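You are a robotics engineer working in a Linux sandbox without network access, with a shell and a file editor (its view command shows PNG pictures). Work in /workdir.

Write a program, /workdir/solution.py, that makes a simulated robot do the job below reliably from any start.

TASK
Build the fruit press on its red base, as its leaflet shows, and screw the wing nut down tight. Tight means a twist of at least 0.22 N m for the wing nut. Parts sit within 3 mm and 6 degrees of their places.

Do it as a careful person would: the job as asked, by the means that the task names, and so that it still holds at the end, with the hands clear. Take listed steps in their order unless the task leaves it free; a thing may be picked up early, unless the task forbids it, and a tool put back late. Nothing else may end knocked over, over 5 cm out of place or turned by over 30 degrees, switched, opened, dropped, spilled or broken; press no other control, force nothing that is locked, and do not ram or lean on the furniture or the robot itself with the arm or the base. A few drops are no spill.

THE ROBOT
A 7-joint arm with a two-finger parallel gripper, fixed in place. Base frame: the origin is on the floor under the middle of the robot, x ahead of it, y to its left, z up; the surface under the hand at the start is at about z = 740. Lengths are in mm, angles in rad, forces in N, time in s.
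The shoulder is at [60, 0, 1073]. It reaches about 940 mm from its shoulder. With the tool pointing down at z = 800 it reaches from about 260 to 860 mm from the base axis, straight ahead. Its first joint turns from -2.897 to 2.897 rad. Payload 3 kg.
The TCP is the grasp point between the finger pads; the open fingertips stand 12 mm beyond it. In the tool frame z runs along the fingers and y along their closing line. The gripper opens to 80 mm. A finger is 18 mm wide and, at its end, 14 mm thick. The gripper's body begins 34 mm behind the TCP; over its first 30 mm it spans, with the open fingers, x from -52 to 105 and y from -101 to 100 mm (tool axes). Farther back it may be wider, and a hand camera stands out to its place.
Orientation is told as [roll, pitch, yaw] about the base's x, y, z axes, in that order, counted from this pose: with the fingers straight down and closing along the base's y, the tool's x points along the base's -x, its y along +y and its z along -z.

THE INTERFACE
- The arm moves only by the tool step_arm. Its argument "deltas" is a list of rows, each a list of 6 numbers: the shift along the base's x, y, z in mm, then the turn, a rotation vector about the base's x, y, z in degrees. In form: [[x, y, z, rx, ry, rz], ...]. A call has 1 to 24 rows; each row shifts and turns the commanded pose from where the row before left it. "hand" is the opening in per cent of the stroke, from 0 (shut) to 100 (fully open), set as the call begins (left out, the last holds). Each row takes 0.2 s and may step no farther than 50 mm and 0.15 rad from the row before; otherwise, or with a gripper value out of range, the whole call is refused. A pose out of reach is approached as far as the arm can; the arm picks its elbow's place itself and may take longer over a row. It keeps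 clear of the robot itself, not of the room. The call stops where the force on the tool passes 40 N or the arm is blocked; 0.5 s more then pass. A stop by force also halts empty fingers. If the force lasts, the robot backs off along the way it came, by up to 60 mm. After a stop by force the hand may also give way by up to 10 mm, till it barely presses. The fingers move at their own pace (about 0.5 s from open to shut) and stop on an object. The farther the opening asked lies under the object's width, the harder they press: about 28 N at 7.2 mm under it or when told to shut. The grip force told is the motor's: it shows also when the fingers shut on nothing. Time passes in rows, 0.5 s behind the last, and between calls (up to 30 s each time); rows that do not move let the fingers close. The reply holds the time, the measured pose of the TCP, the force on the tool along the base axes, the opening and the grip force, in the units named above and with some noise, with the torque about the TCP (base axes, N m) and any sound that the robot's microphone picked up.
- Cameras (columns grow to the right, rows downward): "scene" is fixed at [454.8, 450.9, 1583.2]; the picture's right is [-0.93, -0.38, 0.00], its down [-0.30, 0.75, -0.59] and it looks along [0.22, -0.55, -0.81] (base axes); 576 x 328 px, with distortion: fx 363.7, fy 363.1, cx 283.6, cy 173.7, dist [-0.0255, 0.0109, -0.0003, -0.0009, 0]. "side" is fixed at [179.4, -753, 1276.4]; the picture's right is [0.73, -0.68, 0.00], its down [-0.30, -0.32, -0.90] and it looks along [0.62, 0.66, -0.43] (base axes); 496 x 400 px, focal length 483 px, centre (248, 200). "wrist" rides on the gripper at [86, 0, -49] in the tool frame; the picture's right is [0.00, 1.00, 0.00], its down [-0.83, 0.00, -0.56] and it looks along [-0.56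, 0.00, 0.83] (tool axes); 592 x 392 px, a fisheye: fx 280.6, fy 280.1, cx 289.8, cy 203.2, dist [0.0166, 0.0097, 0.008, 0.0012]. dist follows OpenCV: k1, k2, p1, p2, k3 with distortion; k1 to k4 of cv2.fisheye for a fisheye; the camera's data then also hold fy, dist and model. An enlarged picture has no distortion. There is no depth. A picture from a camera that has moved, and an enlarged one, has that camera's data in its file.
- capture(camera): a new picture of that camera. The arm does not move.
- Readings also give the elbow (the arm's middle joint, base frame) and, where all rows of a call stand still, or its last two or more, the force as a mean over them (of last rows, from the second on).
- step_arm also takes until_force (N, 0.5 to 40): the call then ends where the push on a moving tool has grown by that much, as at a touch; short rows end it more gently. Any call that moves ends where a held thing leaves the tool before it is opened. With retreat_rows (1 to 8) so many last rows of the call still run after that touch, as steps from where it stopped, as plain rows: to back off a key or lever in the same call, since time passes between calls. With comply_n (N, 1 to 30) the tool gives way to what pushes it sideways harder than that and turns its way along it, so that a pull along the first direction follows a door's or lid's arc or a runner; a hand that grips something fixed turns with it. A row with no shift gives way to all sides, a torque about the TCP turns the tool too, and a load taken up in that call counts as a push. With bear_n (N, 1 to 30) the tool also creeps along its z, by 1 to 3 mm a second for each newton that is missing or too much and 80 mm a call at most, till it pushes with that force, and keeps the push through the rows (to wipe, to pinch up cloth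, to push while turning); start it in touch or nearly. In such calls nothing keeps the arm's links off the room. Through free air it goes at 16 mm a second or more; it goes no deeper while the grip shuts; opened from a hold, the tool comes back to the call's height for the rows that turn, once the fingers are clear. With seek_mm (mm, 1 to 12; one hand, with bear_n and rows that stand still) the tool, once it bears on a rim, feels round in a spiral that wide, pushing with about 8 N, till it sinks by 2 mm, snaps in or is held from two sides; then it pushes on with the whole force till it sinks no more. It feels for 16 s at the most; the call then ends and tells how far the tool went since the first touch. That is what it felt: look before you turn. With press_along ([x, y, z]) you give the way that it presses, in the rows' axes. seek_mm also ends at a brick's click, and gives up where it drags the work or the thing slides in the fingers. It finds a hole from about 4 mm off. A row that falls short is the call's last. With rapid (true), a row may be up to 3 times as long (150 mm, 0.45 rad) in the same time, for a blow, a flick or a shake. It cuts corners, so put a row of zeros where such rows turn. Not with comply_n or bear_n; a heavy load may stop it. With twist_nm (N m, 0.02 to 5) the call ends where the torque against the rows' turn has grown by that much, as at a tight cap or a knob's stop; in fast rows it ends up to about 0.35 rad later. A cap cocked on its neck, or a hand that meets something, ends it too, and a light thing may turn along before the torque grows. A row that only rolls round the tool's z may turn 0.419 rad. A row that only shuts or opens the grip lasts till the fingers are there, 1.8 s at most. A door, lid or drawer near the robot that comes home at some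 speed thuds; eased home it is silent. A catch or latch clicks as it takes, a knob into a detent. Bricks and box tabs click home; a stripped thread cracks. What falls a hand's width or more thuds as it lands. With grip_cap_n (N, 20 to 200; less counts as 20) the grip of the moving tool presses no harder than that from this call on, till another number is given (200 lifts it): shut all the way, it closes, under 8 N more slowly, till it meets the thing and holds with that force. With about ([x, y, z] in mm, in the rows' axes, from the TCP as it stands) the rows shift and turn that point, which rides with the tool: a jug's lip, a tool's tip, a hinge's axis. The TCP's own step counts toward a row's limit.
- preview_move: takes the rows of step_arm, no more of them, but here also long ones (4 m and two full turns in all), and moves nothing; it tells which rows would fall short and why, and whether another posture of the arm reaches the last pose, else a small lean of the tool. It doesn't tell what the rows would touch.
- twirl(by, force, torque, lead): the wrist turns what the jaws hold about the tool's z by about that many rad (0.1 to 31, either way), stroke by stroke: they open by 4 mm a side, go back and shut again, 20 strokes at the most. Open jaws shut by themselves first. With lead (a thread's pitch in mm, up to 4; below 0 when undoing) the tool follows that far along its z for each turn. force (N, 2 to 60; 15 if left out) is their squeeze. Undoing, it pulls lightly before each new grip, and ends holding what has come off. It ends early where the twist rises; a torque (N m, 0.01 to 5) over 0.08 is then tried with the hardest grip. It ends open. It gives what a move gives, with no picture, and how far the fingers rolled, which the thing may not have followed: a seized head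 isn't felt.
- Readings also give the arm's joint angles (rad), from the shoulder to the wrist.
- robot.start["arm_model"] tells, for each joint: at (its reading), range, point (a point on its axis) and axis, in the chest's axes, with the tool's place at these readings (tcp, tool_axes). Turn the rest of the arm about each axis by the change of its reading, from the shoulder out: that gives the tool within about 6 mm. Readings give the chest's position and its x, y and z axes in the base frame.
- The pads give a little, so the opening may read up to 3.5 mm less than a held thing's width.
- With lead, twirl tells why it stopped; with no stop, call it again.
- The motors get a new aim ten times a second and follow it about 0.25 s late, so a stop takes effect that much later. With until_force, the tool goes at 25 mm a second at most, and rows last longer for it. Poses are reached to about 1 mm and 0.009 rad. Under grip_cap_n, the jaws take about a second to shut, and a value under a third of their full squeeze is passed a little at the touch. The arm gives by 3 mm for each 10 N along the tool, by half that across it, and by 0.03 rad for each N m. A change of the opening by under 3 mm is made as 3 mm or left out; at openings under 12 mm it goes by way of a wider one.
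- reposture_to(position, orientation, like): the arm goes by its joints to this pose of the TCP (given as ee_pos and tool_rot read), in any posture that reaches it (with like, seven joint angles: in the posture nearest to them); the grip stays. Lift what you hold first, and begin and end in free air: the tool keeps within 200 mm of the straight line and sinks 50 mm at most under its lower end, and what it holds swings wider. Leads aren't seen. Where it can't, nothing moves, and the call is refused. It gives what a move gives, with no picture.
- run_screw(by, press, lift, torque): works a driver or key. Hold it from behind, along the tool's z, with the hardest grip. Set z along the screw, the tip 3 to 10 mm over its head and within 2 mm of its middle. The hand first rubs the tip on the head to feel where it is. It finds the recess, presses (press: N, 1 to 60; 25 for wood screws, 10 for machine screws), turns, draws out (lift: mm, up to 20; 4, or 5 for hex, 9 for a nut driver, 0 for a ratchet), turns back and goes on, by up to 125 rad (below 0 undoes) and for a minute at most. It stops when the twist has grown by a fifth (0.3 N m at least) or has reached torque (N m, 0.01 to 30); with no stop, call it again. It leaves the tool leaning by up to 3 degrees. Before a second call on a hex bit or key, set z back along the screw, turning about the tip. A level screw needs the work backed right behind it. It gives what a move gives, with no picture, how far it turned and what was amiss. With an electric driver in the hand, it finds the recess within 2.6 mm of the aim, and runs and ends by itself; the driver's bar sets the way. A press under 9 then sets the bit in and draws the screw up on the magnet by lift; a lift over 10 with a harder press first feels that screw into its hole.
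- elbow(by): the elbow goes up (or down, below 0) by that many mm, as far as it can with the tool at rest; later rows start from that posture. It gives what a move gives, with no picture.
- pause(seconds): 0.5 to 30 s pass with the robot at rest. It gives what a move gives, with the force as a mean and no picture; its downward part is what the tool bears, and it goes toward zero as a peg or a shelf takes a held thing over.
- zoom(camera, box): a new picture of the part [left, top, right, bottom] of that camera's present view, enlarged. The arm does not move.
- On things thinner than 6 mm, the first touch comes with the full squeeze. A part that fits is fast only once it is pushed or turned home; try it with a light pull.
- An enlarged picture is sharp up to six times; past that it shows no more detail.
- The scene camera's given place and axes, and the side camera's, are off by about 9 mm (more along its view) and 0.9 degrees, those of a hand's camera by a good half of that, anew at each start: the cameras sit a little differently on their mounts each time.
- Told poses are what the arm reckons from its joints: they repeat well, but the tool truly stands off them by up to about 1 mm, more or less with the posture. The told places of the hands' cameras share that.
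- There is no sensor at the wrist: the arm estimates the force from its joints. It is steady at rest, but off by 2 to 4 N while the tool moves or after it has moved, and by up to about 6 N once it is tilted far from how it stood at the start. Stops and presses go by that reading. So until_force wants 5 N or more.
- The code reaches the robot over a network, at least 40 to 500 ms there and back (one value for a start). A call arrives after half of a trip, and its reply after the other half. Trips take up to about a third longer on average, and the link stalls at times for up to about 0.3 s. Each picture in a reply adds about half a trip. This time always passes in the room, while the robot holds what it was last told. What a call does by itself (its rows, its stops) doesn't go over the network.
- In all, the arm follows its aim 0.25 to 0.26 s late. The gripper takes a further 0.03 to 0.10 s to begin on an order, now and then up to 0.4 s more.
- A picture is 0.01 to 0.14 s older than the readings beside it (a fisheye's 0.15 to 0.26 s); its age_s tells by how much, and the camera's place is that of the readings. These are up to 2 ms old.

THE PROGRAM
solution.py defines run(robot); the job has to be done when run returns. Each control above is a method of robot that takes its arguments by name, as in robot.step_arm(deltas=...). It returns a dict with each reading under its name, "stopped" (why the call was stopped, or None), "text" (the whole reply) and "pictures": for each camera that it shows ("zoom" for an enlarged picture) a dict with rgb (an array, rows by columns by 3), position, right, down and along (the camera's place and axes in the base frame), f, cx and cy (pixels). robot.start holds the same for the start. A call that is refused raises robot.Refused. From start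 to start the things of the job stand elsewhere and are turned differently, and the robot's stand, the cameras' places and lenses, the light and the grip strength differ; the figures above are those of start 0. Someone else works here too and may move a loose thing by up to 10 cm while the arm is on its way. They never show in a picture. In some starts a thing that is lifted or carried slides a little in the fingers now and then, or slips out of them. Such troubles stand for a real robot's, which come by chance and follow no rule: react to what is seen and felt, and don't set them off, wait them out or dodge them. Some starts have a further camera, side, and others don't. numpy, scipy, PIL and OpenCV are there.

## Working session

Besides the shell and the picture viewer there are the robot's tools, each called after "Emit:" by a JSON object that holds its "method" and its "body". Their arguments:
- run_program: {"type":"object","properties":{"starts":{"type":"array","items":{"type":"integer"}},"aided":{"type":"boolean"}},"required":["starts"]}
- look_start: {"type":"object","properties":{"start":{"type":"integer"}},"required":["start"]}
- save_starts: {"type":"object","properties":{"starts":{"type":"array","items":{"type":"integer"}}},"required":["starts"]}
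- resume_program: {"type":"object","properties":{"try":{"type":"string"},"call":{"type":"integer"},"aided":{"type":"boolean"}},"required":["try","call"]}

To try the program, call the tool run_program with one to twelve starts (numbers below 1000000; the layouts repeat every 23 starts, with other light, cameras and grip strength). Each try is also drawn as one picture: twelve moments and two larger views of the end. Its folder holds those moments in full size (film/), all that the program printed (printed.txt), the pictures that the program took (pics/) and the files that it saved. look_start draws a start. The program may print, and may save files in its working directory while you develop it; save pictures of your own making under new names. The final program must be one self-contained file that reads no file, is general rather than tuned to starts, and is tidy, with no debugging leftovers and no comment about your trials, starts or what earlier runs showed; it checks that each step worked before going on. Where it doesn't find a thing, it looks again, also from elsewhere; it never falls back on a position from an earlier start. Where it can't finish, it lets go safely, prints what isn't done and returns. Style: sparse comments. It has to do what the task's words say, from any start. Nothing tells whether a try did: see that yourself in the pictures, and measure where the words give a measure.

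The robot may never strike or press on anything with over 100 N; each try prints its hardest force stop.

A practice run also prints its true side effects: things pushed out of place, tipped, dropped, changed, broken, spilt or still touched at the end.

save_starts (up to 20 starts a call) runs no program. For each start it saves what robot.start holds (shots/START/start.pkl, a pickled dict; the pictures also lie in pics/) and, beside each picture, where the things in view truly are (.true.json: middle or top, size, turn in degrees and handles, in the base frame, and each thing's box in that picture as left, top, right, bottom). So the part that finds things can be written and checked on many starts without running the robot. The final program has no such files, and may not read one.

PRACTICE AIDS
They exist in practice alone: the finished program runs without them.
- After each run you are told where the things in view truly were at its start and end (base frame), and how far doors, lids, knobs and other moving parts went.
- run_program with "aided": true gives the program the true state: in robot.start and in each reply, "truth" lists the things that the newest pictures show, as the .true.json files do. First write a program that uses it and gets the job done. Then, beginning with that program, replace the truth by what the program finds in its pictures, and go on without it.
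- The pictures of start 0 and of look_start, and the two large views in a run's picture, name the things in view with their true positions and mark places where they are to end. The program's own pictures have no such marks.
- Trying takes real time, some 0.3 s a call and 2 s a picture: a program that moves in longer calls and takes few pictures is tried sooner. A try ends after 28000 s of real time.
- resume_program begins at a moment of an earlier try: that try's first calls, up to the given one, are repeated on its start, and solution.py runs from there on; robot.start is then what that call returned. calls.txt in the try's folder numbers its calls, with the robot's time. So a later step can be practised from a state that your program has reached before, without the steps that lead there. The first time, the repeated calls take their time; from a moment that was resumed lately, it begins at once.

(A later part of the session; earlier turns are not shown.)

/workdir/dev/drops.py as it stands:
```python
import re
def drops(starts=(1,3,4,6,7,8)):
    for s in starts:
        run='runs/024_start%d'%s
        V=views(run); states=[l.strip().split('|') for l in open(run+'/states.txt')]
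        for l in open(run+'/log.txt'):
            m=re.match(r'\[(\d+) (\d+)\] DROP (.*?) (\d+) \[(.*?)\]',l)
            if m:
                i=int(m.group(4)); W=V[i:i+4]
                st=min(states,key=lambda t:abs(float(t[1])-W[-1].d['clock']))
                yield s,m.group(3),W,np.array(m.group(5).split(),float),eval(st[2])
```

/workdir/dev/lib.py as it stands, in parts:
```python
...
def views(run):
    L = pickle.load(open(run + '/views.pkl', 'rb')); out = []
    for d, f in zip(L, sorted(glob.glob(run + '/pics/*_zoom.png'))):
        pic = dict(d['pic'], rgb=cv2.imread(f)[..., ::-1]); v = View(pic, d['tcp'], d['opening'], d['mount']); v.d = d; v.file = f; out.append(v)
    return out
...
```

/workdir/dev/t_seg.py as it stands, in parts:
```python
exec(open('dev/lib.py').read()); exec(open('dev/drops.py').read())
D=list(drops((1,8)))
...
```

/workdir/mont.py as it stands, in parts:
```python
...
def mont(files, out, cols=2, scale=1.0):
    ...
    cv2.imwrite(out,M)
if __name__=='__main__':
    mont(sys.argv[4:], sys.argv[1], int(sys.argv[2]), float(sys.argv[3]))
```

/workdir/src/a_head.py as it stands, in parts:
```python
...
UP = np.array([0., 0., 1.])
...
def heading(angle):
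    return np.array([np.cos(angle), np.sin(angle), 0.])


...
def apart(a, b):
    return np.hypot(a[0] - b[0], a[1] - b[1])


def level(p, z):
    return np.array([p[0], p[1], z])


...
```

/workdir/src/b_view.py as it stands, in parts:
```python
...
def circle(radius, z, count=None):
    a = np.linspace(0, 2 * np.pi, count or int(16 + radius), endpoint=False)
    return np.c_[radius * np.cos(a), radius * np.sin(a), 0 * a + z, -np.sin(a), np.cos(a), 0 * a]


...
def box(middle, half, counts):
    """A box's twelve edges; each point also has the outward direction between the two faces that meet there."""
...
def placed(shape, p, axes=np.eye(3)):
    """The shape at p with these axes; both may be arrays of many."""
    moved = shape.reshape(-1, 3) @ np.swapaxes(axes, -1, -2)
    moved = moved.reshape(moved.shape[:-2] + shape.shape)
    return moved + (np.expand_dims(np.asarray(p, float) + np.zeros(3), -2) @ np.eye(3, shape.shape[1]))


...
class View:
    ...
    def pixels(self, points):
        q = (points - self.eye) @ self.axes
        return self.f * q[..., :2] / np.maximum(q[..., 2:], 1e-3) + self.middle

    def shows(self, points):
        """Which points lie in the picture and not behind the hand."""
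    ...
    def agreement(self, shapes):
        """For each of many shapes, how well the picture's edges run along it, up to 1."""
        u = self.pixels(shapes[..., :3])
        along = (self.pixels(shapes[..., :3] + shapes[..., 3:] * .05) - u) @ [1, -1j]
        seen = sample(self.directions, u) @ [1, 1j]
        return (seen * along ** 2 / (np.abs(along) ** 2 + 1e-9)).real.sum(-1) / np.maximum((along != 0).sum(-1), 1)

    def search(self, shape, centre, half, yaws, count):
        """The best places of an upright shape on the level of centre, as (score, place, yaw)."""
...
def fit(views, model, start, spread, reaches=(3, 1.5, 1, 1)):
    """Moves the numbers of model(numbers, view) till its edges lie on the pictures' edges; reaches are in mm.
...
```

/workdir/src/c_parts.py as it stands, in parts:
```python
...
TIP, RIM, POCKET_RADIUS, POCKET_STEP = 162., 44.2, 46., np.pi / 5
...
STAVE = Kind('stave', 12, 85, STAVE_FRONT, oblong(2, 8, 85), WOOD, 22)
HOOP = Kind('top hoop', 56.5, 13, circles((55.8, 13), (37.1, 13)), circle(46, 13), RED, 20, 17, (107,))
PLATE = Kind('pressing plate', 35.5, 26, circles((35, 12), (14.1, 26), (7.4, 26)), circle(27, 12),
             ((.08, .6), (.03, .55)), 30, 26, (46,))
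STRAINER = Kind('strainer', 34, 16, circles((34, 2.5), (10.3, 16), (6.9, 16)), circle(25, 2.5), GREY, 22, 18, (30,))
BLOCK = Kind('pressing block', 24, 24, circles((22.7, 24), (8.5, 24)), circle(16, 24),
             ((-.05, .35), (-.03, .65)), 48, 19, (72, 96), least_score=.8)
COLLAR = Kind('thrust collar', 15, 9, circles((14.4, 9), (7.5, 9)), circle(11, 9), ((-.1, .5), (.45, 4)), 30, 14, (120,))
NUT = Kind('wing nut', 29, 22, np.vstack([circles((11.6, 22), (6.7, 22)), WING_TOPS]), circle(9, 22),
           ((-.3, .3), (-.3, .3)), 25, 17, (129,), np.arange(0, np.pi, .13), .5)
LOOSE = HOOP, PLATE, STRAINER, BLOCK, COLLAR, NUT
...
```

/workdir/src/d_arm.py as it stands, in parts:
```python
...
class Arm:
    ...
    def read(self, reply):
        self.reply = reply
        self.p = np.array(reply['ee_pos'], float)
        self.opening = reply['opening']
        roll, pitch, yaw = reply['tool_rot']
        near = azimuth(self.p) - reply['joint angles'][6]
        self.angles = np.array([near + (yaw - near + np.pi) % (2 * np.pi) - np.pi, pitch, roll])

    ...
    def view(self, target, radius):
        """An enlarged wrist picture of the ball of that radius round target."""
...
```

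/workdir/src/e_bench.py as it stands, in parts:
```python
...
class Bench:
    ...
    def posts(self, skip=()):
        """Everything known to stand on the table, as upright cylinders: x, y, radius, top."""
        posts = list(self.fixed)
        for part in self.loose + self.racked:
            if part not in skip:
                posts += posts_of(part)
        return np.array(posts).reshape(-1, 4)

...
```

View /workdir/pics/a.png

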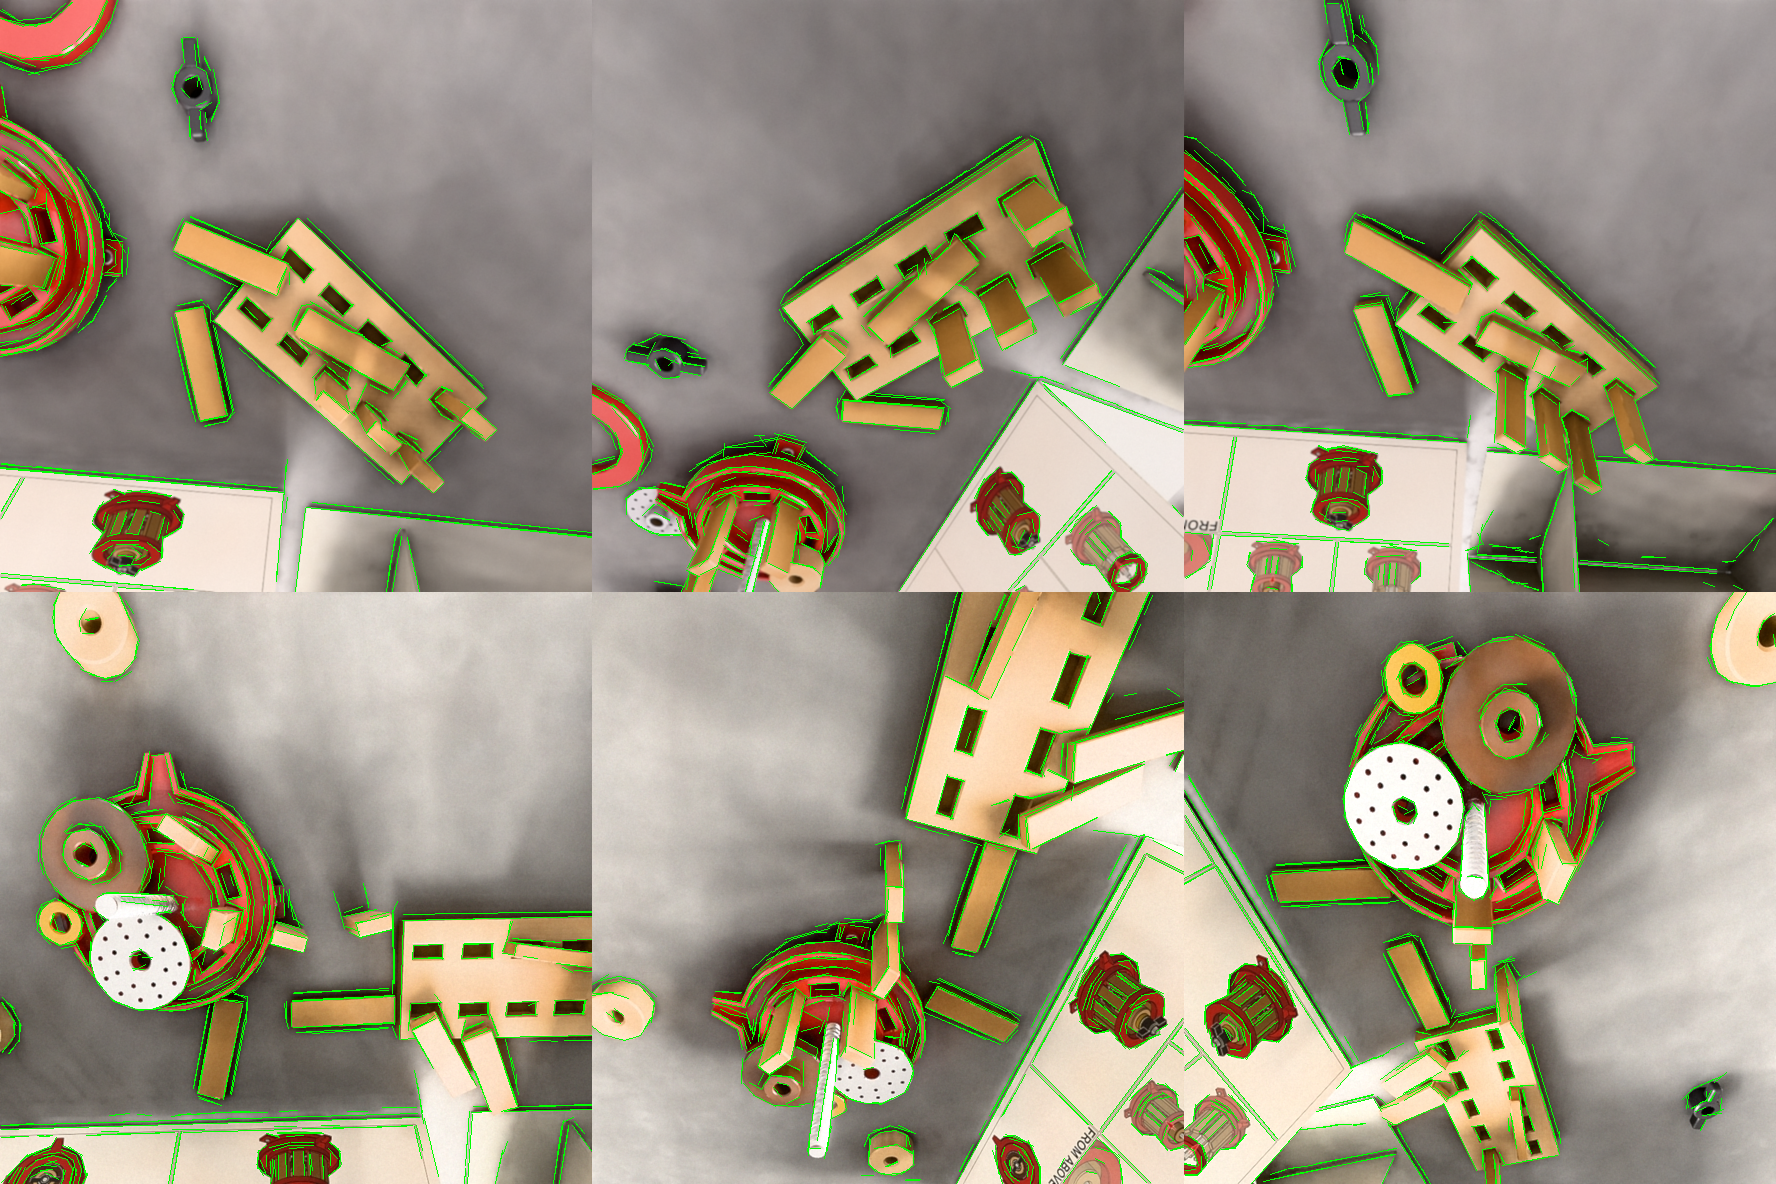

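```bash
cd /workdir; cat > dev/t_any.py <<'EOF'
exec(open('dev/lib.py').read()); exec(open('dev/drops.py').read())
from itertools import combinations
def rim(radius, z, out, up, count=None):
    edge = circle(radius, z, count)
    return np.c_[edge, (edge[:, :3] * [out / radius, out / radius, 0] + UP * up) / np.sqrt(2)]
def facing(shape, eye):
    sight, along, outward = eye - shape[..., :3], shape[..., 3:6], shape[..., 6:]
    across = np.sqrt((sight ** 2).sum(-1) - (sight * along).sum(-1) ** 2)
    return np.concatenate([shape[..., :3], along * ((sight * outward).sum(-1) > -.62 * across)[..., None]], -1)
def lathe(*corners): return np.vstack([rim(r, z, o, u, int(8 + r * .6)) for r, z, o, u in corners])
ED = {STAVE: box([0, 0, 42.5], [4.6, 10.6, 42.1], (2, 4, 10)),
      HOOP: lathe((56, 12.7, 1, 1), (37, 12.7, -1, 1), (56, .3, 1, -1), (37, .3, -1, -1)),
      PLATE: lathe((35.1, 11.7, 1, 1), (35.1, .3, 1, -1), (14.5, 25.7, 1, 1), (7.3, 26, -1, 1), (7.3, 0, -1, -1)),
      STRAINER: lathe((34, 2.5, 1, 1), (34, 0, 1, -1), (10.6, 15.8, 1, 1), (6.9, 16, -1, 1), (6.9, 0, -1, -1)),
      BLOCK: lathe((23.4, 23.5, 1, 1), (23.4, .5, 1, -1), (8.5, 24, -1, 1), (8.5, 0, -1, -1)),
      COLLAR: lathe((14.6, 8.8, 1, 1), (14.6, .2, 1, -1), (7.5, 9, -1, 1), (7.5, 0, -1, -1)),
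      NUT: lathe((12, 21.6, 1, 1), (12, .4, 1, -1), (6.7, 22, -1, 1), (6.7, 0, -1, -1))}
def segments(view):
    found = [cv2.createLineSegmentDetector().detect(view.soft[..., c].astype(np.uint8))[0] for c in (0, 2)]
    ends = np.vstack([f.reshape(-1, 2, 2) for f in found if f is not None])
    ends = ends[np.linalg.norm(ends[:, 0] - ends[:, 1], axis=1) > 9]
    return np.dstack([(ends - view.middle) / view.f, np.ones((len(ends), 2))]) @ view.axes.T
def ridges(views, centre, half):
    rays = [segments(v) for v in views]; out = []
    for a, ra in zip(views, rays):
        ends, ids = [], []
        for b, rb in zip(views, rays):
            if b is a: continue
            planes = np.cross(rb[:, 0], rb[:, 1])
            depth = (planes @ (b.eye - a.eye))[:, None, None] / (np.einsum('ikx,jx->jik', ra, planes) + 1e-12)
            e = a.eye + depth[..., None] * ra
            ok = (np.abs(e - centre - UP * 68) < [half, half, 70]).all((2, 3))
            ends.append(e[ok]); ids.append(np.nonzero(ok)[1])
        ends, ids = np.vstack(ends), np.concatenate(ids)
        way = ends[:, 1] - ends[:, 0]; length = np.linalg.norm(way, axis=1); way /= length[:, None]
        shapes = np.dstack([np.linspace(ends[:, 0], ends[:, 1], 7, axis=1)[:, 1:-1], np.repeat(way[:, None], 5, 1)])
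        sc = np.concatenate([np.sort([v.agreement(shapes[i:i + 20000]) for v in views], 0)[1:].mean(0) for i in range(0, len(shapes), 20000)])
        order = np.argsort(-sc); first = order[np.unique(ids[order], return_index=True)[1]]
        first = first[sc[first] > .6]
        out += [(sc[i], ends[i].mean(0), way[i], length[i]) for i in first]
    return out
def score(views, kind, ps, Rs):
    return np.concatenate([np.mean([v.agreement(facing(sh, v.eye)) for v in views], 0)
          for i in range(0, len(ps), 2000) for sh in [placed(ED[kind], ps[i:i + 2000], Rs[i:i + 2000])]])
def frame(t):
    u = np.cross(t, [.123, .456, .881]); u /= np.linalg.norm(u); return np.array([t, u, np.cross(t, u)]).T
def hypotheses(kind, rid):
    ps, Rs = [], []
    spins = Rotation.from_rotvec(np.outer(np.arange(0, 2 * np.pi, .2 if kind is STAVE else .17), [1, 0, 0])).as_matrix()
    for sc, mid, way, L in rid:
        if kind is STAVE:
            if not 22 < L < 95: continue
            anchors = [([4.6, 10.6, 42.5 + s], UP) for s in ({0} if L > 78 else {-(83 - L) / 2, (83 - L) / 2})]
        else:
            rings = np.unique(np.c_[np.hypot(*ED[kind][:, :2].T), ED[kind][:, 2]].round(1), axis=0)
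            anchors = [([r - L * L / 12 / r, 0, z], np.array([0, 1., 0])) for r, z in rings if r > 10 and L < 1.1 * r]
        for (m, t), sign in product(anchors, (1, -1)):
            R = frame(way * sign) @ spins @ frame(t).T
            Rs.append(R); ps.append(mid - R @ m)
    return np.vstack(ps), np.vstack(Rs)
def inside(posts, pts):
    return ((np.hypot(pts[..., :1] - posts[:, 0], pts[..., 1:2] - posts[:, 1]) < posts[:, 2] - 1) & (pts[..., 2:] < posts[:, 3] - 1)).any(-1)
def find(views, kind, centre, known, rng=np.random.default_rng(0)):
    t0 = time.time()
    rid = ridges(views, centre, 200)
    ps, Rs = hypotheses(kind, rid)
    H = UP * kind.height / 2
    mids = ps + Rs @ H
    low = (ps[:, 2:] + np.einsum('nx,px->np', Rs[:, 2], ED[kind][::3, :3])).min(1)
    ok = low > centre[2] - 3
    for k in known: ok &= np.linalg.norm(mids - k, axis=1) > 9
    ps, Rs = ps[ok], Rs[ok]
    t1 = time.time()
    sc = score(views, kind, ps, Rs); n0 = len(ps)
    t2 = time.time()
    top = np.argsort(-sc)[:300]; mids, Rs, sc = (ps + Rs @ H)[top], Rs[top], sc[top]
    for step in (1.5, 1.5, 1, 1, .7, .5):
        n = 12
        m2 = np.repeat(mids, n, 0) + rng.normal(0, step * .6, (len(mids) * n, 3))
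        R2 = Rotation.from_rotvec(rng.normal(0, step * .035, (len(m2), 3))).as_matrix() @ np.repeat(Rs, n, 0)
        s2 = score(views, kind, m2 - R2 @ H, R2).reshape(-1, n)
        j = s2.argmax(1) + np.arange(len(mids)) * n; better = s2.max(1) > sc
        mids[better], Rs[better], sc[better] = m2[j][better], R2[j][better], s2.max(1)[better]
    res = []
    for i in np.argsort(-sc):
        if len(res) < 6 and all(np.linalg.norm(mids[i] - o[1]) > 9 for o in res) and all(np.linalg.norm(mids[i] - k) > 9 for k in known):
            res.append((sc[i], mids[i], Rs[i]))
    out = []
    for s, m, R in res:
        def pose(x): A = Rotation.from_rotvec(x[3:]).as_matrix() @ R; return x[:3] - A @ H, A
        x, share = fit(views, lambda x, v: facing(placed(ED[kind], *pose(x)), v.eye), np.r_[m, 0, 0, 0], [3, 3, 3, .1, .1, .1], (2, 1.5, 1.5))
        p, A = pose(x); out.append((score(views, kind, p[None], A[None])[0], share, x[:3], A))
    print('   ridges %d hyps %d  t %.1f %.1f %.1f' % (len(rid), n0, t1 - t0, t2 - t1, time.time() - t2))
    return out
KN = {'stave': STAVE, **{k.name: k for k in LOOSE}}
if __name__ == '__main__':
  for s,name,W,where,st in drops(eval(sys.argv[1])):
    if not re.search(sys.argv[2], name): continue
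    b=st['bench']; kind=KN[name]
    T={}
    for v in W:
        for t in v.d['truth'] or []: T[(t['name'],tuple(t['centre']))]=t
    known=[k.p+UP*k.kind.height/2 for k in b['racked']+b['loose'] if k.kind is kind]
    if kind is STAVE: known+=[b['base'].p+UP*72+46*heading(b['base'].yaw+k*POCKET_STEP) for k in st['press']['filled']]
    c=[t for t in T.values() if (name.split()[-1] if kind is not PLATE else name) in t['name'] and min([np.linalg.norm(t['centre']-k) for k in known]+[99])>5]
    print(s,name,where.round(),[(t['centre'],t.get('tilt'),round(apart(t['centre'],where))) for t in c])
    for sc,share,m,A in find(W,kind,level(where,b['table']),known):
        e=min([np.linalg.norm(m-t['centre']) for t in c]+[99])
        print('     %.2f %.2f'%(sc,share),m.round(1),'tilt %.0f'%np.degrees(np.arccos(A[2,2])),'OK %.1f'%e if e<4 else '')
EOF
python3 dev/t_any.py "(1,8)" stave
```

```text
1 stave [627.  -9. 948.] [([681.0, -3.0, 745.0], 90, 54)]
   ridges 3032 hyps 91411  t 4.3 3.9 1.2
     0.87 0.64 [680.3  -3.7 745.8] tilt 91 OK 1.3
     0.82 0.51 [680.   -4.2 750.3] tilt 90 
     0.64 0.44 [672.8  -6.6 744.7] tilt 88 
     0.55 0.39 [676.7   4.9 752.9] tilt 98 
     0.48 0.49 [600.9  89.9 756.3] tilt 90 
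     0.53 0.49 [605.1  27.6 749.8] tilt 92 
1 stave [651.  35. 948.] [([681.0, -3.0, 745.0], 90, 48), ([671.0, 68.0, 802.0], 0, 38)]
   ridges 2433 hyps 80485  t 2.9 3.6 1.2
     0.85 0.58 [680.3  -3.3 745.9] tilt 90 OK 1.1
     0.78 0.57 [679.7  -2.9 750.4] tilt 83 
     0.78 0.65 [671.7  67.4 802.2] tilt 179 OK 1.0
     0.49 0.42 [677.9   6.  761.6] tilt 90 
     0.54 0.38 [676.6   5.2 752.4] tilt 99 
     0.59 0.35 [ 650.9 -178.5  796.2] tilt 90 
1 stave [649.  69. 948.] [([655.0, 107.0, 765.0], 90, 38), ([681.0, -3.0, 745.0], 90, 79), ([684.0, 95.0, 789.0], 5, 43), ([602.0, 14.0, 759.0], 108, 73)]
   ridges 2381 hyps 64143  t 3.0 2.9 1.2
     0.89 0.61 [680.4  -3.3 746. ] tilt 90 OK 1.2
     0.88 0.49 [602.   14.8 758.4] tilt 108 OK 1.0
     0.81 0.59 [655.5 107.2 765.1] tilt 91 OK 0.6
     0.79 0.49 [679.4  -3.4 751.7] tilt 85 
1 stave [636. -41. 948.] [([583.0, -31.0, 750.0], 90, 53), ([655.0, 107.0, 765.0], 90, 149), ([681.0, -3.0, 745.0], 90, 59), ([704.0, 128.0, 788.0], 0, 183), ([681.0, 97.0, 788.0], 0, 145), ([602.0, 16.0, 759.0], 111, 66)]
   ridges 3480 hyps 91765  t 5.8 4.1 1.1
     0.91 0.69 [583.6 -30.8 750.3] tilt 90 OK 0.7
     0.88 0.64 [680.6  -3.7 746.1] tilt 91 OK 1.4
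     0.83 0.51 [602.3  15.7 761.3] tilt 71 OK 2.3
     0.81 0.61 [656.3 106.9 765.9] tilt 91 OK 1.5
8 stave [696. 171. 948.] [([704.0, 191.0, 771.0], 90, 22), ([777.0, -74.0, 745.0], 90, 258)]
   ridges 1747 hyps 56410  t 1.5 2.4 1.2
     0.65 0.64 [704.1 190.5 772. ] tilt 90 OK 1.1
     0.60 0.47 [684.3 110.  752.8] tilt 95 
     0.56 0.65 [700.1 243.7 799.1] tilt 179 
     0.56 0.51 [683.3 220.8 757.4] tilt 89 
     0.45 0.50 [671.5 115.2 750.5] tilt 90 
     0.57 0.58 [745.   91.7 798.3] tilt 1 
8 stave [740.  78. 947.] [([704.0, 191.0, 771.0], 90, 119), ([777.0, -74.0, 745.0], 90, 156), ([747.0, 28.0, 745.0], 90, 50)]
   ridges 2815 hyps 86129  t 3.2 3.6 1.1
     0.87 0.64 [748.1  28.  745.4] tilt 90 OK 1.2
     0.79 0.64 [776.2 -73.7 747.1] tilt 90 OK 2.3
     0.81 0.62 [746.2  27.5 756.5] tilt 84 
     0.72 0.77 [704.7 190.6 771.3] tilt 90 OK 0.9
8 stave [677.  41. 948.] [([675.0, 40.0, 782.0], 0, 2), ([704.0, 190.0, 771.0], 90, 152), ([777.0, -74.0, 745.0], 90, 152), ([747.0, 28.0, 745.0], 90, 71)]
   ridges 2978 hyps 94778  t 3.8 4.2 1.2
     0.87 0.65 [748.8  27.7 745.2] tilt 89 OK 1.9
     0.82 0.50 [745.   27.9 753.6] tilt 100 
     0.77 0.58 [675.6  39.9 783.4] tilt 1 OK 1.5
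     0.78 0.66 [704.6 190.5 771.7] tilt 90 OK 1.0
     0.72 0.62 [776.9 -74.1 746.5] tilt 90 OK 1.5
     0.68 0.51 [743.1  26.7 760.6] tilt 80 
8 stave [720.  86. 948.] [([675.0, 40.0, 782.0], 0, 64), ([704.0, 190.0, 771.0], 90, 106), ([777.0, -74.0, 745.0], 90, 169), ([784.0, 108.0, 759.0], 108, 68), ([799.0, 148.0, 756.0], 104, 101), ([747.0, 28.0, 745.0], 90, 64)]
   ridges 2609 hyps 84465  t 2.9 3.6 1.2
     0.83 0.77 [748.4  27.7 745.1] tilt 90 OK 1.4
     0.84 0.65 [675.4  40.  783.2] tilt 180 OK 1.3
     0.69 0.74 [799.7 147.6 757. ] tilt 76 OK 1.2
     0.79 0.69 [776.8 -74.  746.3] tilt 89 OK 1.3
     0.74 0.64 [746.2  26.9 756.4] tilt 90 
     0.77 0.69 [704.6 190.7 771.2] tilt 91 OK 1.0
8 stave [684. -11. 947.] [([675.0, 40.0, 782.0], 0, 52), ([704.0, 190.0, 771.0], 90, 202), ([777.0, -74.0, 745.0], 90, 112), ([683.0, -14.0, 782.0], 0, 3), ([784.0, 108.0, 759.0], 108, 155), ([799.0, 148.0, 756.0], 104, 196), ([747.0, 28.0, 745.0], 90, 74)]
   ridges 3008 hyps 82741  t 3.9 3.4 1.1
     0.79 0.68 [748.6  27.5 745.6] tilt 91 OK 1.8
     0.78 0.72 [676.2  40.1 783.1] tilt 180 OK 1.6
     0.74 0.61 [800.3 147.7 757.1] tilt 104 OK 1.7
     0.73 0.47 [747.3  27.7 754.6] tilt 79 
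     0.68 0.69 [684.1 -14.4 783.3] tilt 180 OK 1.7
     0.68 0.50 [778.1 -74.5 745.8] tilt 92 OK 1.5
```

```bash
cd /workdir; (python3 dev/t_any.py "(3,6,7)" stave > /tmp/a.txt &) ; python3 dev/t_any.py "(1,6,7,8)" 'plate|hoop|strainer|block|collar' > /tmp/b.txt; sleep 1; grep -v ridges /tmp/b.txt | awk '/^[0-9]/{n=0; print; next} n++<2' | cut -c1-150
```

```text
Still running in the background as job /tmp/bash_jobs.1000/ad6c90172d1c (pid 4851).
```

```bash
cd /workdir; grep -v ridges /tmp/a.txt | cut -c1-250
```

```text
3 stave [708.  17. 947.] [([708.0, 8.0, 782.0], 0, 9)]
     0.83 0.69 [707.5   7.5 783.8] tilt 0 OK 1.9
     0.64 0.55 [707.4   7.6 793.1] tilt 1 
     0.63 0.35 [ 771.5 -108.7  804.2] tilt 18 
     0.60 0.57 [ 768.  -105.6  813.8] tilt 17 
     0.59 0.49 [681.7  47.9 756.6] tilt 90 
     0.57 0.37 [671.  104.8 757.5] tilt 90 
3 stave [716. -57. 947.] [([708.0, 8.0, 782.0], 0, 66), ([690.0, -90.0, 789.0], 90, 42)]
     0.76 0.72 [708.2   7.2 782.9] tilt 179 OK 1.2
     0.72 0.62 [690.6 -90.3 789.2] tilt 90 OK 0.7
     0.60 0.49 [682.2  51.2 750.4] tilt 90 
     0.62 0.48 [690.2 -89.8 794.8] tilt 98 
     0.50 0.50 [671.8 101.2 753.8] tilt 94 
     0.56 0.59 [707.7   7.  795.3] tilt 1 
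3 stave [712. -51. 947.] [([752.0, 13.0, 745.0], 90, 75), ([707.0, 8.0, 782.0], 0, 59), ([690.0, -91.0, 789.0], 90, 46)]
     0.78 0.71 [707.1   7.3 783.1] tilt 180 OK 1.4
     0.73 0.59 [690.1 -91.5 789.4] tilt 89 OK 0.6
     0.60 0.51 [752.4  13.8 748.7] tilt 97 OK 3.8
     0.59 0.45 [680.9  49.9 751.3] tilt 89 
     0.51 0.54 [671.5 100.4 752.9] tilt 89 
     0.59 0.59 [706.7   7.1 794.1] tilt 179 
3 stave [719. -42. 947.] [([751.0, 18.0, 745.0], 90, 68), ([705.0, 8.0, 782.0], 0, 52), ([775.0, 3.0, 752.0], 98, 72), ([690.0, -89.0, 789.0], 90, 55)]
     0.78 0.66 [774.9   1.8 753.1] tilt 98 OK 1.7
     0.76 0.62 [690.4 -89.9 789.4] tilt 90 OK 1.1
     0.78 0.74 [705.    7.5 783.6] tilt 179 OK 1.7
     0.64 0.46 [773.    1.1 761.4] tilt 102 
     0.56 0.55 [751.1  17.7 746.4] tilt 90 OK 1.4
     0.49 0.55 [672.9 103.6 753. ] tilt 90 
3 stave [716. -23. 947.] [([764.0, 53.0, 760.0], 103, 90), ([751.0, 18.0, 745.0], 90, 54), ([705.0, 8.0, 782.0], 0, 33), ([776.0, 2.0, 752.0], 98, 65), ([690.0, -89.0, 789.0], 90, 71)]
     0.83 0.75 [765.1  52.1 760.4] tilt 77 OK 1.5
     0.76 0.66 [704.8   7.5 783.7] tilt 180 OK 1.8
     0.71 0.65 [775.7   0.4 752.2] tilt 98 OK 1.6
     0.69 0.59 [690.4 -90.  789.1] tilt 90 OK 1.1
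     0.70 0.37 [767.8  54.  756. ] tilt 77 
     0.56 0.48 [766.2  49.9 771. ] tilt 102 
3 stave [735.  18. 947.] [([784.0, 55.0, 755.0], 103, 62), ([752.0, 18.0, 745.0], 90, 17), ([704.0, 8.0, 782.0], 0, 32), ([780.0, 16.0, 763.0], 95, 45), ([779.0, 0.0, 751.0], 97, 48), ([690.0, -89.0, 789.0], 90, 116)]
     0.78 0.68 [780.   15.2 762.8] tilt 94 OK 0.8
     0.82 0.77 [704.    7.9 783.5] tilt 0 OK 1.5
     0.72 0.56 [690.5 -89.9 788.8] tilt 90 OK 1.0
     0.64 0.52 [780.8  14.8 768.4] tilt 83 
     0.62 0.60 [784.1  54.  756.9] tilt 80 OK 2.2
     0.56 0.57 [751.7  17.5 746.3] tilt 90 OK 1.4
6 stave [646. 173. 947.] [([561.0, 133.0, 745.0], 90, 94)]
     0.87 0.75 [561.1 133.3 744.5] tilt 90 OK 0.5
     0.69 0.52 [560.8 134.4 753.1] tilt 99 
     0.68 0.64 [656.4  51.1 822.2] tilt 179 
     0.69 0.61 [573.7  76.6 825.6] tilt 0 
     0.54 0.44 [795.1  72.9 750.4] tilt 93 
     0.58 0.51 [794.9  38.6 751. ] tilt 87 
6 stave [620.  70. 948.] [([561.0, 133.0, 745.0], 90, 87), ([618.0, 65.0, 812.0], 0, 5)]
     0.78 0.77 [561.  133.5 744.4] tilt 90 OK 0.8
     0.70 0.73 [618.6  66.  812.2] tilt 0 OK 1.2
     0.58 0.51 [665.6  50.4 813. ] tilt 12 
     0.62 0.60 [677.4 262.9 796.2] tilt 3 
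     0.51 0.40 [793.4  23.3 750.6] tilt 92 
     0.62 0.54 [561.3 133.3 750.4] tilt 85 
6 stave [628. 217. 948.] [([561.0, 133.0, 745.0], 90, 107), ([618.0, 65.0, 812.0], 0, 152), ([628.0, 215.0, 802.0], 0, 2)]
     0.91 0.76 [561.1 133.1 744.6] tilt 89 OK 0.4
     0.79 0.42 [561.  134.4 752.2] tilt 101 
     0.74 0.73 [618.9  65.6 812.4] tilt 180 OK 1.2
     0.73 0.67 [628.5 215.3 802. ] tilt 1 OK 0.6
     0.66 0.54 [550.4 128.8 744.6] tilt 90 
     0.66 0.57 [573.6  77.3 825.1] tilt 179 
6 stave [624.  95. 947.] [([561.0, 133.0, 745.0], 90, 74), ([613.0, 63.0, 812.0], 0, 33), ([628.0, 215.0, 802.0], 0, 120), ([626.0, 277.0, 765.0], 90, 182), ([645.0, 26.0, 795.0], 90, 72)]
     0.83 0.80 [561.  133.4 744.4] tilt 90 OK 0.7
     0.75 0.77 [645.4  26.3 795.1] tilt 89 OK 0.5
     0.73 0.74 [628.4 215.6 802.8] tilt 0 OK 1.1
     0.56 0.54 [597.8 267.2 753.7] tilt 97 
     0.66 0.49 [599.3 259.9 774.5] tilt 90 
     0.72 0.48 [560.8 133.4 750.8] tilt 97 
6 stave [655. 144. 948.] [([559.0, 131.0, 745.0], 90, 97), ([613.0, 63.0, 812.0], 0, 91), ([628.0, 216.0, 802.0], 0, 77), ([626.0, 277.0, 765.0], 90, 137), ([645.0, 26.0, 795.0], 90, 118), ([573.0, 180.0, 745.0], 90, 90)]
     0.92 0.84 [572.9 179.6 744.4] tilt 90 OK 0.7
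     0.81 0.69 [559.1 131.2 744.7] tilt 90 OK 0.4
     0.76 0.62 [645.4  26.5 795.2] tilt 91 OK 0.7
     0.77 0.49 [573.  179.2 751.5] tilt 82 
     0.65 0.63 [564.1 174.9 744.3] tilt 90 
     0.66 0.56 [595.2 275.2 749.8] tilt 90 
7 stave [684.  75. 949.] [([655.0, 149.0, 751.0], 90, 79)]
     0.84 0.72 [654.5 148.3 750.6] tilt 89 OK 0.9
     0.70 0.36 [655.5 149.  759.3] tilt 107 
     0.58 0.49 [646.8 144.5 749.3] tilt 89 
     0.55 0.53 [654.8 148.6 770.3] tilt 91 
     0.59 0.41 [651.1 161.4 749.8] tilt 91 
     0.58 0.38 [706.1 138.8 750.6] tilt 97 
7 stave [712.  51. 949.] [([655.0, 149.0, 751.0], 90, 113), ([768.0, 151.0, 771.0], 90, 114)]
     0.81 0.72 [654.1 147.8 751. ] tilt 90 OK 1.5
     0.63 0.47 [767.8 150.8 762.7] tilt 88 
     0.67 0.45 [653.8 147.1 757.4] tilt 106 
     0.62 0.38 [759.8 149.4 771.9] tilt 98 
     0.53 0.64 [769.7 153.7 769.9] tilt 93 OK 3.4
     0.63 0.57 [763.2 148.  779.7] tilt 108 
7 stave [681.  75. 948.] [([666.0, 169.0, 745.0], 90, 96), ([652.0, 147.0, 751.0], 90, 78), ([768.0, 151.0, 771.0], 90, 116)]
     0.81 0.55 [651.  146.8 751.5] tilt 90 OK 1.1
     0.79 0.60 [665.8 168.5 745.1] tilt 91 OK 0.5
     0.70 0.65 [767.  150.6 771.5] tilt 89 OK 1.2
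     0.66 0.45 [666.2 168.5 755.1] tilt 74 
     0.59 0.42 [770.  153.1 759.4] tilt 95 
     0.58 0.64 [770.6 137.7 775.5] tilt 88 
7 stave [732.  90. 948.] [([666.0, 169.0, 745.0], 90, 103), ([652.0, 147.0, 751.0], 90, 98), ([814.0, 56.0, 751.0], 90, 89), ([767.0, 151.0, 771.0], 90, 71)]
     0.88 0.64 [651.3 146.9 749.6] tilt 90 OK 1.6
     0.85 0.78 [814.2  55.5 750.8] tilt 90 OK 0.6
     0.80 0.63 [665.6 168.  744.9] tilt 89 OK 1.1
     0.73 0.68 [811.   54.6 770.7] tilt 91 
     0.77 0.64 [766.2 150.3 770.7] tilt 91 OK 1.1
     0.71 0.51 [807.8  55.3 761.7] tilt 90 
7 stave [681.  32. 949.] [([666.0, 169.0, 745.0], 90, 138), ([652.0, 147.0, 751.0], 90, 119), ([698.0, 21.0, 809.0], 53, 20), ([814.0, 56.0, 751.0], 90, 135), ([767.0, 151.0, 771.0], 90, 147)]
     0.84 0.77 [813.3  55.7 752.1] tilt 89 OK 1.3
     0.80 0.67 [651.  146.3 751.4] tilt 90 OK 1.3
     0.78 0.60 [665.2 169.  745.3] tilt 91 OK 0.9
     0.79 0.64 [698.6  21.1 809.3] tilt 127 OK 0.7
     0.76 0.52 [764.5 150.7 771.1] tilt 93 OK 2.5
     0.72 0.55 [808.9  55.4 758. ] tilt 87 
7 stave [766. 208. 948.] [([666.0, 169.0, 745.0], 90, 108), ([652.0, 147.0, 751.0], 90, 130), ([763.0, 208.0, 802.0], 0, 3), ([698.0, 21.0, 809.0], 53, 199), ([814.0, 56.0, 751.0], 90, 159), ([767.0, 151.0, 771.0], 90, 57)]
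     0.89 0.67 [665.9 168.3 745. ] tilt 89 OK 0.7
     0.84 0.60 [652.1 145.7 750.1] tilt 92 OK 1.5
     0.81 0.64 [814.8  55.4 751.1] tilt 90 OK 0.9
     0.81 0.73 [766.7 150.3 771.7] tilt 90 OK 1.0
     0.73 0.66 [762.7 207.2 802.3] tilt 179 OK 0.9
     0.72 0.56 [816.   54.  758.6] tilt 74 
```

```bash
cd /workdir; ls /tmp/bash_jobs.1000/ad6c90172d1c; cat /tmp/bash_jobs.1000/ad6c90172d1c/rc; grep -v ridges /tmp/b.txt | awk '/^[0-9]/{n=0; print; next} n++<2' | cut -c1-150
```

```text
pid
rc
stderr
stdout
waiter
0
1 strainer [ 459. -238.  941.] [([473.0, -231.0, 748.0], 0, 15)]
     0.82 0.65 [ 473.4 -230.8  748.8] tilt 1 OK 0.9
     0.78 0.45 [ 558.  -308.9  757.2] tilt 2 
1 strainer [ 508. -211.  941.] [([513.0, -206.0, 748.0], 0, 7)]
     0.87 0.64 [ 513.6 -206.4  748.7] tilt 1 OK 1.0
     0.74 0.51 [ 557.5 -308.5  757.1] tilt 2 
1 pressing plate [ 563. -291.  948.] [([568.0, -279.0, 753.0], 0, 13)]
     0.85 0.54 [ 568.6 -279.1  752.5] tilt 2 OK 0.7
     0.67 0.34 [ 514.1 -206.8  747.8] tilt 4 
1 pressing plate [ 577. -248.  950.] [([546.0, -329.0, 753.0], 180, 87)]
     0.76 0.50 [ 546.9 -328.2  753.1] tilt 180 OK 1.2
     0.65 0.40 [ 513.6 -206.5  746.3] tilt 3 
1 pressing block [ 713. -208.  942.] [([711.0, -206.0, 752.0], 0, 2)]
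     0.86 0.51 [ 711.4 -205.6  752.4] tilt 177 OK 0.7
     0.61 0.72 [ 818.6 -240.5  783. ] tilt 60 
1 pressing block [ 656. -175.  942.] [([653.0, -174.0, 796.0], 0, 3)]
     0.78 0.37 [ 653.9 -173.9  795.8] tilt 178 OK 0.9
     0.62 0.73 [ 818.7 -240.8  782.6] tilt 60 
1 thrust collar [ 522. -459.  938.] [([527.0, -433.0, 744.0], 0, 26)]
     0.90 0.53 [ 527.8 -433.4  745.1] tilt 4 OK 1.4
1 thrust collar [ 551. -351.  937.] [([566.0, -382.0, 750.0], 24, 35)]
     0.73 0.43 [ 567.3 -383.8  752.5] tilt 13 OK 3.3
     0.64 0.39 [ 514.9 -205.9  749.3] tilt 17 
1 top hoop [ 414. -149.  941.] [([436.0, -108.0, 746.0], 0, 47)]
     0.97 0.71 [ 437.3 -108.7  747. ] tilt 0 OK 1.8
1 top hoop [ 447. -160.  941.] [([436.0, -132.0, 746.0], 0, 30)]
     0.97 0.66 [ 436.5 -132.3  746.8] tilt 180 OK 1.0
     0.97 0.67 [ 436.6 -132.3  746.7] tilt 179 OK 1.0
6 strainer [473.  34. 940.] [([475.0, 34.0, 748.0], 0, 2)]
     0.84 0.75 [475.6  33.6 747.6] tilt 1 OK 0.8
     0.54 0.33 [445.8 150.  746.7] tilt 172 
6 strainer [550.  42. 942.] [([501.0, 17.0, 765.0], 33, 55)]
     0.82 0.68 [501.2  17.5 764. ] tilt 31 OK 1.2
     0.71 0.45 [ 658.4 -128.8  757.4] tilt 3 
6 pressing plate [ 655. -116.  948.] [([645.0, -87.0, 753.0], 0, 31)]
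     0.87 0.63 [645.8 -87.5 752.1] tilt 0 OK 1.3
     0.74 0.40 [644.5 -88.7 758. ] tilt 2 
6 pressing plate [614.  33. 949.] [([555.0, -254.0, 753.0], 180, 293)]
     0.62 0.50 [502.4  19.2 759.8] tilt 32 
     0.58 0.34 [779.3 -14.  769.2] tilt 125 
6 pressing block [537. -31. 943.] [([466.0, -125.0, 764.0], 90, 118)]
     0.71 0.61 [ 466.5 -126.   763.8] tilt 91 OK 1.1
     0.57 0.41 [565.    9.6 760.7] tilt 116 
6 pressing block [ 614. -157.  943.] [([466.0, -125.0, 764.0], 90, 151), ([613.0, -156.0, 752.0], 0, 1)]
     0.87 0.65 [ 613.5 -156.4  751.9] tilt 3 OK 0.6
     0.60 0.68 [638.3  51.6 802.4] tilt 89 
6 thrust collar [ 742. -114.  938.] [([739.0, -111.0, 744.0], 0, 4)]
     0.92 0.66 [ 739.2 -111.2  744.4] tilt 177 OK 0.5
6 thrust collar [661. -14. 937.] [([786.0, -169.0, 744.0], 180, 199)]
     0.79 0.50 [ 787.7 -168.9  743.7] tilt 151 OK 1.7
     0.73 0.47 [500.4   7.7 748.3] tilt 160 
6 top hoop [462. 110. 940.] [([456.0, 155.0, 746.0], 0, 46)]
     0.95 0.78 [456.3 154.3 745.8] tilt 180 OK 0.7
     0.93 0.69 [456.1 154.2 746.3] tilt 180 OK 0.9
6 top hoop [553.  57. 940.] [([472.0, 304.0, 746.0], 180, 260)]
     0.51 0.39 [608.4  49.7 781.9] tilt 168 
     0.47 0.31 [600.4 203.6 794.8] tilt 65 
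7 strainer [ 621. -146.  943.] [([622.0, -139.0, 772.0], 0, 7)]
     0.87 0.68 [ 622.  -138.9  772.5] tilt 1 OK 0.5
     0.75 0.54 [ 622.1 -138.8  759.4] tilt 178 
7 pressing plate [ 693. -223.  951.] [([695.0, -212.0, 753.0], 0, 12)]
     0.81 0.56 [ 694.4 -211.7  752. ] tilt 1 OK 1.2
     0.73 0.52 [ 621.2 -139.3  767. ] tilt 2 
7 pressing plate [673. -87. 950.] [([732.0, -261.0, 753.0], 0, 183)]
     0.77 0.49 [ 621.9 -139.2  766.8] tilt 0 
     0.76 0.54 [ 733.  -260.3  752. ] tilt 0 OK 1.5
7 pressing block [ 725. -124.  943.] [([633.0, -154.0, 752.0], 0, 97), ([705.0, -110.0, 752.0], 0, 25)]
     0.85 0.53 [ 705.4 -110.2  751.5] tilt 3 OK 0.7
     0.63 0.41 [ 875.1 -100.6  788.4] tilt 141 
7 pressing block [699. -96. 944.] [([633.0, -154.0, 752.0], 0, 87), ([748.0, -204.0, 752.0], 0, 118)]
     0.84 0.50 [ 748.7 -203.3  751.7] tilt 177 OK 1.0
     0.69 0.39 [873.1 -99.5 790.1] tilt 138 
7 thrust collar [ 500. -163.  939.] [([505.0, -157.0, 744.0], 0, 8)]
     0.90 0.54 [ 505.4 -156.7  744.4] tilt 2 OK 0.6
     0.64 0.46 [ 684.5 -246.3  752.5] tilt 60 
7 thrust collar [ 558. -104.  938.] [([566.0, -94.0, 744.0], 0, 13)]
     0.93 0.53 [566.6 -94.4 744.4] tilt 177 OK 0.8
7 top hoop [522. -62. 941.] [([522.0, -22.0, 764.0], 19, 40)]
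     0.96 0.70 [523.  -22.1 764.2] tilt 18 OK 1.1
7 top hoop [624. -54. 942.] [([639.0, -7.0, 826.0], 42, 49)]
     0.71 0.58 [638.   -6.5 826.4] tilt 42 OK 1.1
     0.51 0.36 [684.2 163.8 799.3] tilt 72 
8 strainer [ 578. -392.  941.] [([579.0, -391.0, 748.0], 0, 1)]
     0.82 0.69 [ 579.  -390.9  749.2] tilt 1 OK 1.2
     0.72 0.44 [ 579.1 -221.4  758.8] tilt 2 
8 strainer [ 634. -195.  942.] [([697.0, -117.0, 792.0], 180, 100)]
     0.76 0.61 [ 696.8 -117.   792.5] tilt 179 OK 0.6
     0.66 0.52 [ 579.2 -220.4  758.6] tilt 1 
8 pressing plate [ 580. -222.  951.] [([580.0, -221.0, 753.0], 0, 1)]
     0.85 0.58 [ 580.4 -221.1  753.1] tilt 1 OK 0.4
     0.63 0.40 [ 577.4 -219.7  761.9] tilt 6 
8 pressing plate [ 626. -150.  951.] [([630.0, -141.0, 797.0], 0, 10)]
     0.81 0.58 [ 630.8 -141.5  797.8] tilt 1 OK 1.2
     0.63 0.50 [ 630.6 -141.7  784. ] tilt 179 
8 pressing block [ 418. -169.  943.] [([425.0, -155.0, 752.0], 0, 16)]
     0.84 0.61 [ 425.9 -155.3  753.2] tilt 2 OK 1.5
     0.69 0.40 [ 426.9 -152.8  758.7] tilt 14 
8 pressing block [ 459. -147.  944.] [([482.0, -138.0, 752.0], 0, 25)]
     0.85 0.61 [ 482.4 -138.   752.9] tilt 3 OK 1.0
     0.62 0.39 [ 484.5 -136.2  759.5] tilt 165 
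8 thrust collar [ 663. -351.  937.] [([662.0, -341.0, 744.0], 0, 10)]
     0.90 0.53 [ 662.4 -341.   745.3] tilt 175 OK 1.3
8 thrust collar [ 661. -150.  937.] [([671.0, -172.0, 785.0], 0, 24)]
     0.78 0.50 [ 629.2 -141.2  805.1] tilt 2 
     0.74 0.59 [ 671.6 -172.5  785. ] tilt 1 OK 0.8
8 top hoop [511. -51. 941.] [([514.0, -22.0, 746.0], 0, 29)]
     0.96 0.70 [514.9 -22.  746.7] tilt 0 OK 1.1
8 top hoop [ 585. -107.  941.] [([374.0, 12.0, 746.0], 0, 242)]
     0.51 0.35 [658.1 113.6 794.6] tilt 76 
     0.47 0.41 [656.6 130.8 828.9] tilt 78 
```

```bash
cd /workdir; cat > dev/t_look.py <<'EOF'
exec(open('dev/lib.py').read()); exec(open('dev/drops.py').read())
ims=[]
def crop(v,p,r):
    u=v.pixels(np.array(p,float)); s=v.f/((p-v.eye)@v.axes[:,2])*r
    M=np.array([[150/s,0,150-u[0]*150/s],[0,150/s,150-u[1]*150/s]])
    return cv2.warpAffine(v.rgb[...,::-1].astype(np.uint8),M,(300,300),flags=cv2.INTER_CUBIC)
V=views('runs/024_start6')
p=np.array([472,304,753.])
for v in V[-14:]:
    if v.shows(p[None])[0]:
        ims.append(crop(v,p,75))
        if v.shows(placed(circle(57,0),p)[:,:3]).mean()>.5:
            rs=np.arange(33,60,.5); print(np.c_[rs,[v.agreement(placed(circle(r,0),p)[None])[0] for r in rs]].T)
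for s,name,W,where,st in drops((1,3,7)):
    if name=='wing nut':
        t=[t for t in W[0].d['truth'] if 'wing' in str(t.get('name')) or 'nut' in str(t.get('name'))]
        print(s,where,t)
        ims.append(crop(W[0],level(where,745),150))
mont(ims,'pics/a.png',5,1.0)
EOF
python3 dev/t_look.py
```

```text
[[33.   33.5  34.   34.5  35.   35.5  36.   36.5  37.   37.5  38.   38.5  39.   39.5  40.   40.5  41.   41.5  42.   42.5  43.   43.5  44.   44.5  45.   45.5  46.   46.5  47.   47.5  48.   48.5  49.   49.5  50.   50.5
  51.   51.5  52.   52.5  53.   53.5  54.   54.5  55.   55.5  56.   56.5  57.   57.5  58.   58.5  59.   59.5 ]
 [ 0.55  0.61  0.64  0.65  0.65  0.64  0.67  0.76  0.85  0.89  0.9   0.91  0.91  0.9   0.9   0.89  0.88  0.85  0.77  0.69  0.63  0.61  0.61  0.65  0.71  0.75  0.75  0.76  0.77  0.79  0.82  0.84  0.85  0.85  0.83  0.83
   0.83  0.87  0.9   0.91  0.91  0.91  0.91  0.92  0.91  0.89  0.88  0.86  0.82  0.78  0.75  0.73  0.71  0.68]]
[[33.   33.5  34.   34.5  35.   35.5  36.   36.5  37.   37.5  38.   38.5  39.   39.5  40.   40.5  41.   41.5  42.   42.5  43.   43.5  44.   44.5  45.   45.5  46.   46.5  47.   47.5  48.   48.5  49.   49.5  50.   50.5
  51.   51.5  52.   52.5  53.   53.5  54.   54.5  55.   55.5  56.   56.5  57.   57.5  58.   58.5  59.   59.5 ]
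 [ 0.52  0.56  0.61  0.65  0.65  0.72  0.78  0.82  0.84  0.87  0.89  0.91  0.92  0.92  0.91  0.89  0.86  0.81  0.74  0.74  0.74  0.74  0.72  0.73  0.76  0.78  0.8   0.82  0.83  0.84  0.86  0.87  0.86  0.85  0.85  0.85
   0.86  0.89  0.91  0.91  0.92  0.93  0.94  0.95  0.95  0.93  0.93  0.9   0.86  0.83  0.78  0.77  0.76  0.73]]
[[33.   33.5  34.   34.5  35.   35.5  36.   36.5  37.   37.5  38.   38.5  39.   39.5  40.   40.5  41.   41.5  42.   42.5  43.   43.5  44.   44.5  45.   45.5  46.   46.5  47.   47.5  48.   48.5  49.   49.5  50.   50.5
  51.   51.5  52.   52.5  53.   53.5  54.   54.5  55.   55.5  56.   56.5  57.   57.5  58.   58.5  59.   59.5 ]
 [ 0.62  0.63  0.63  0.65  0.67  0.71  0.8   0.84  0.86  0.91  0.91  0.91  0.9   0.89  0.9   0.91  0.88  0.84  0.78  0.76  0.77  0.79  0.77  0.77  0.79  0.84  0.86  0.87  0.88  0.89  0.9   0.89  0.88  0.88  0.86  0.86
   0.87  0.89  0.91  0.92  0.92  0.93  0.95  0.95  0.94  0.92  0.9   0.89  0.85  0.81  0.78  0.77  0.76  0.74]]
1 [476.7   7.6 940. ] []
1 [498.8 -18.2 941. ] []
3 [606.  128.9 940.6] []
3 [655.9  19.2 941. ] []
7 [595.5 120.2 941.6] []
7 [609.   96.2 941. ] []
```

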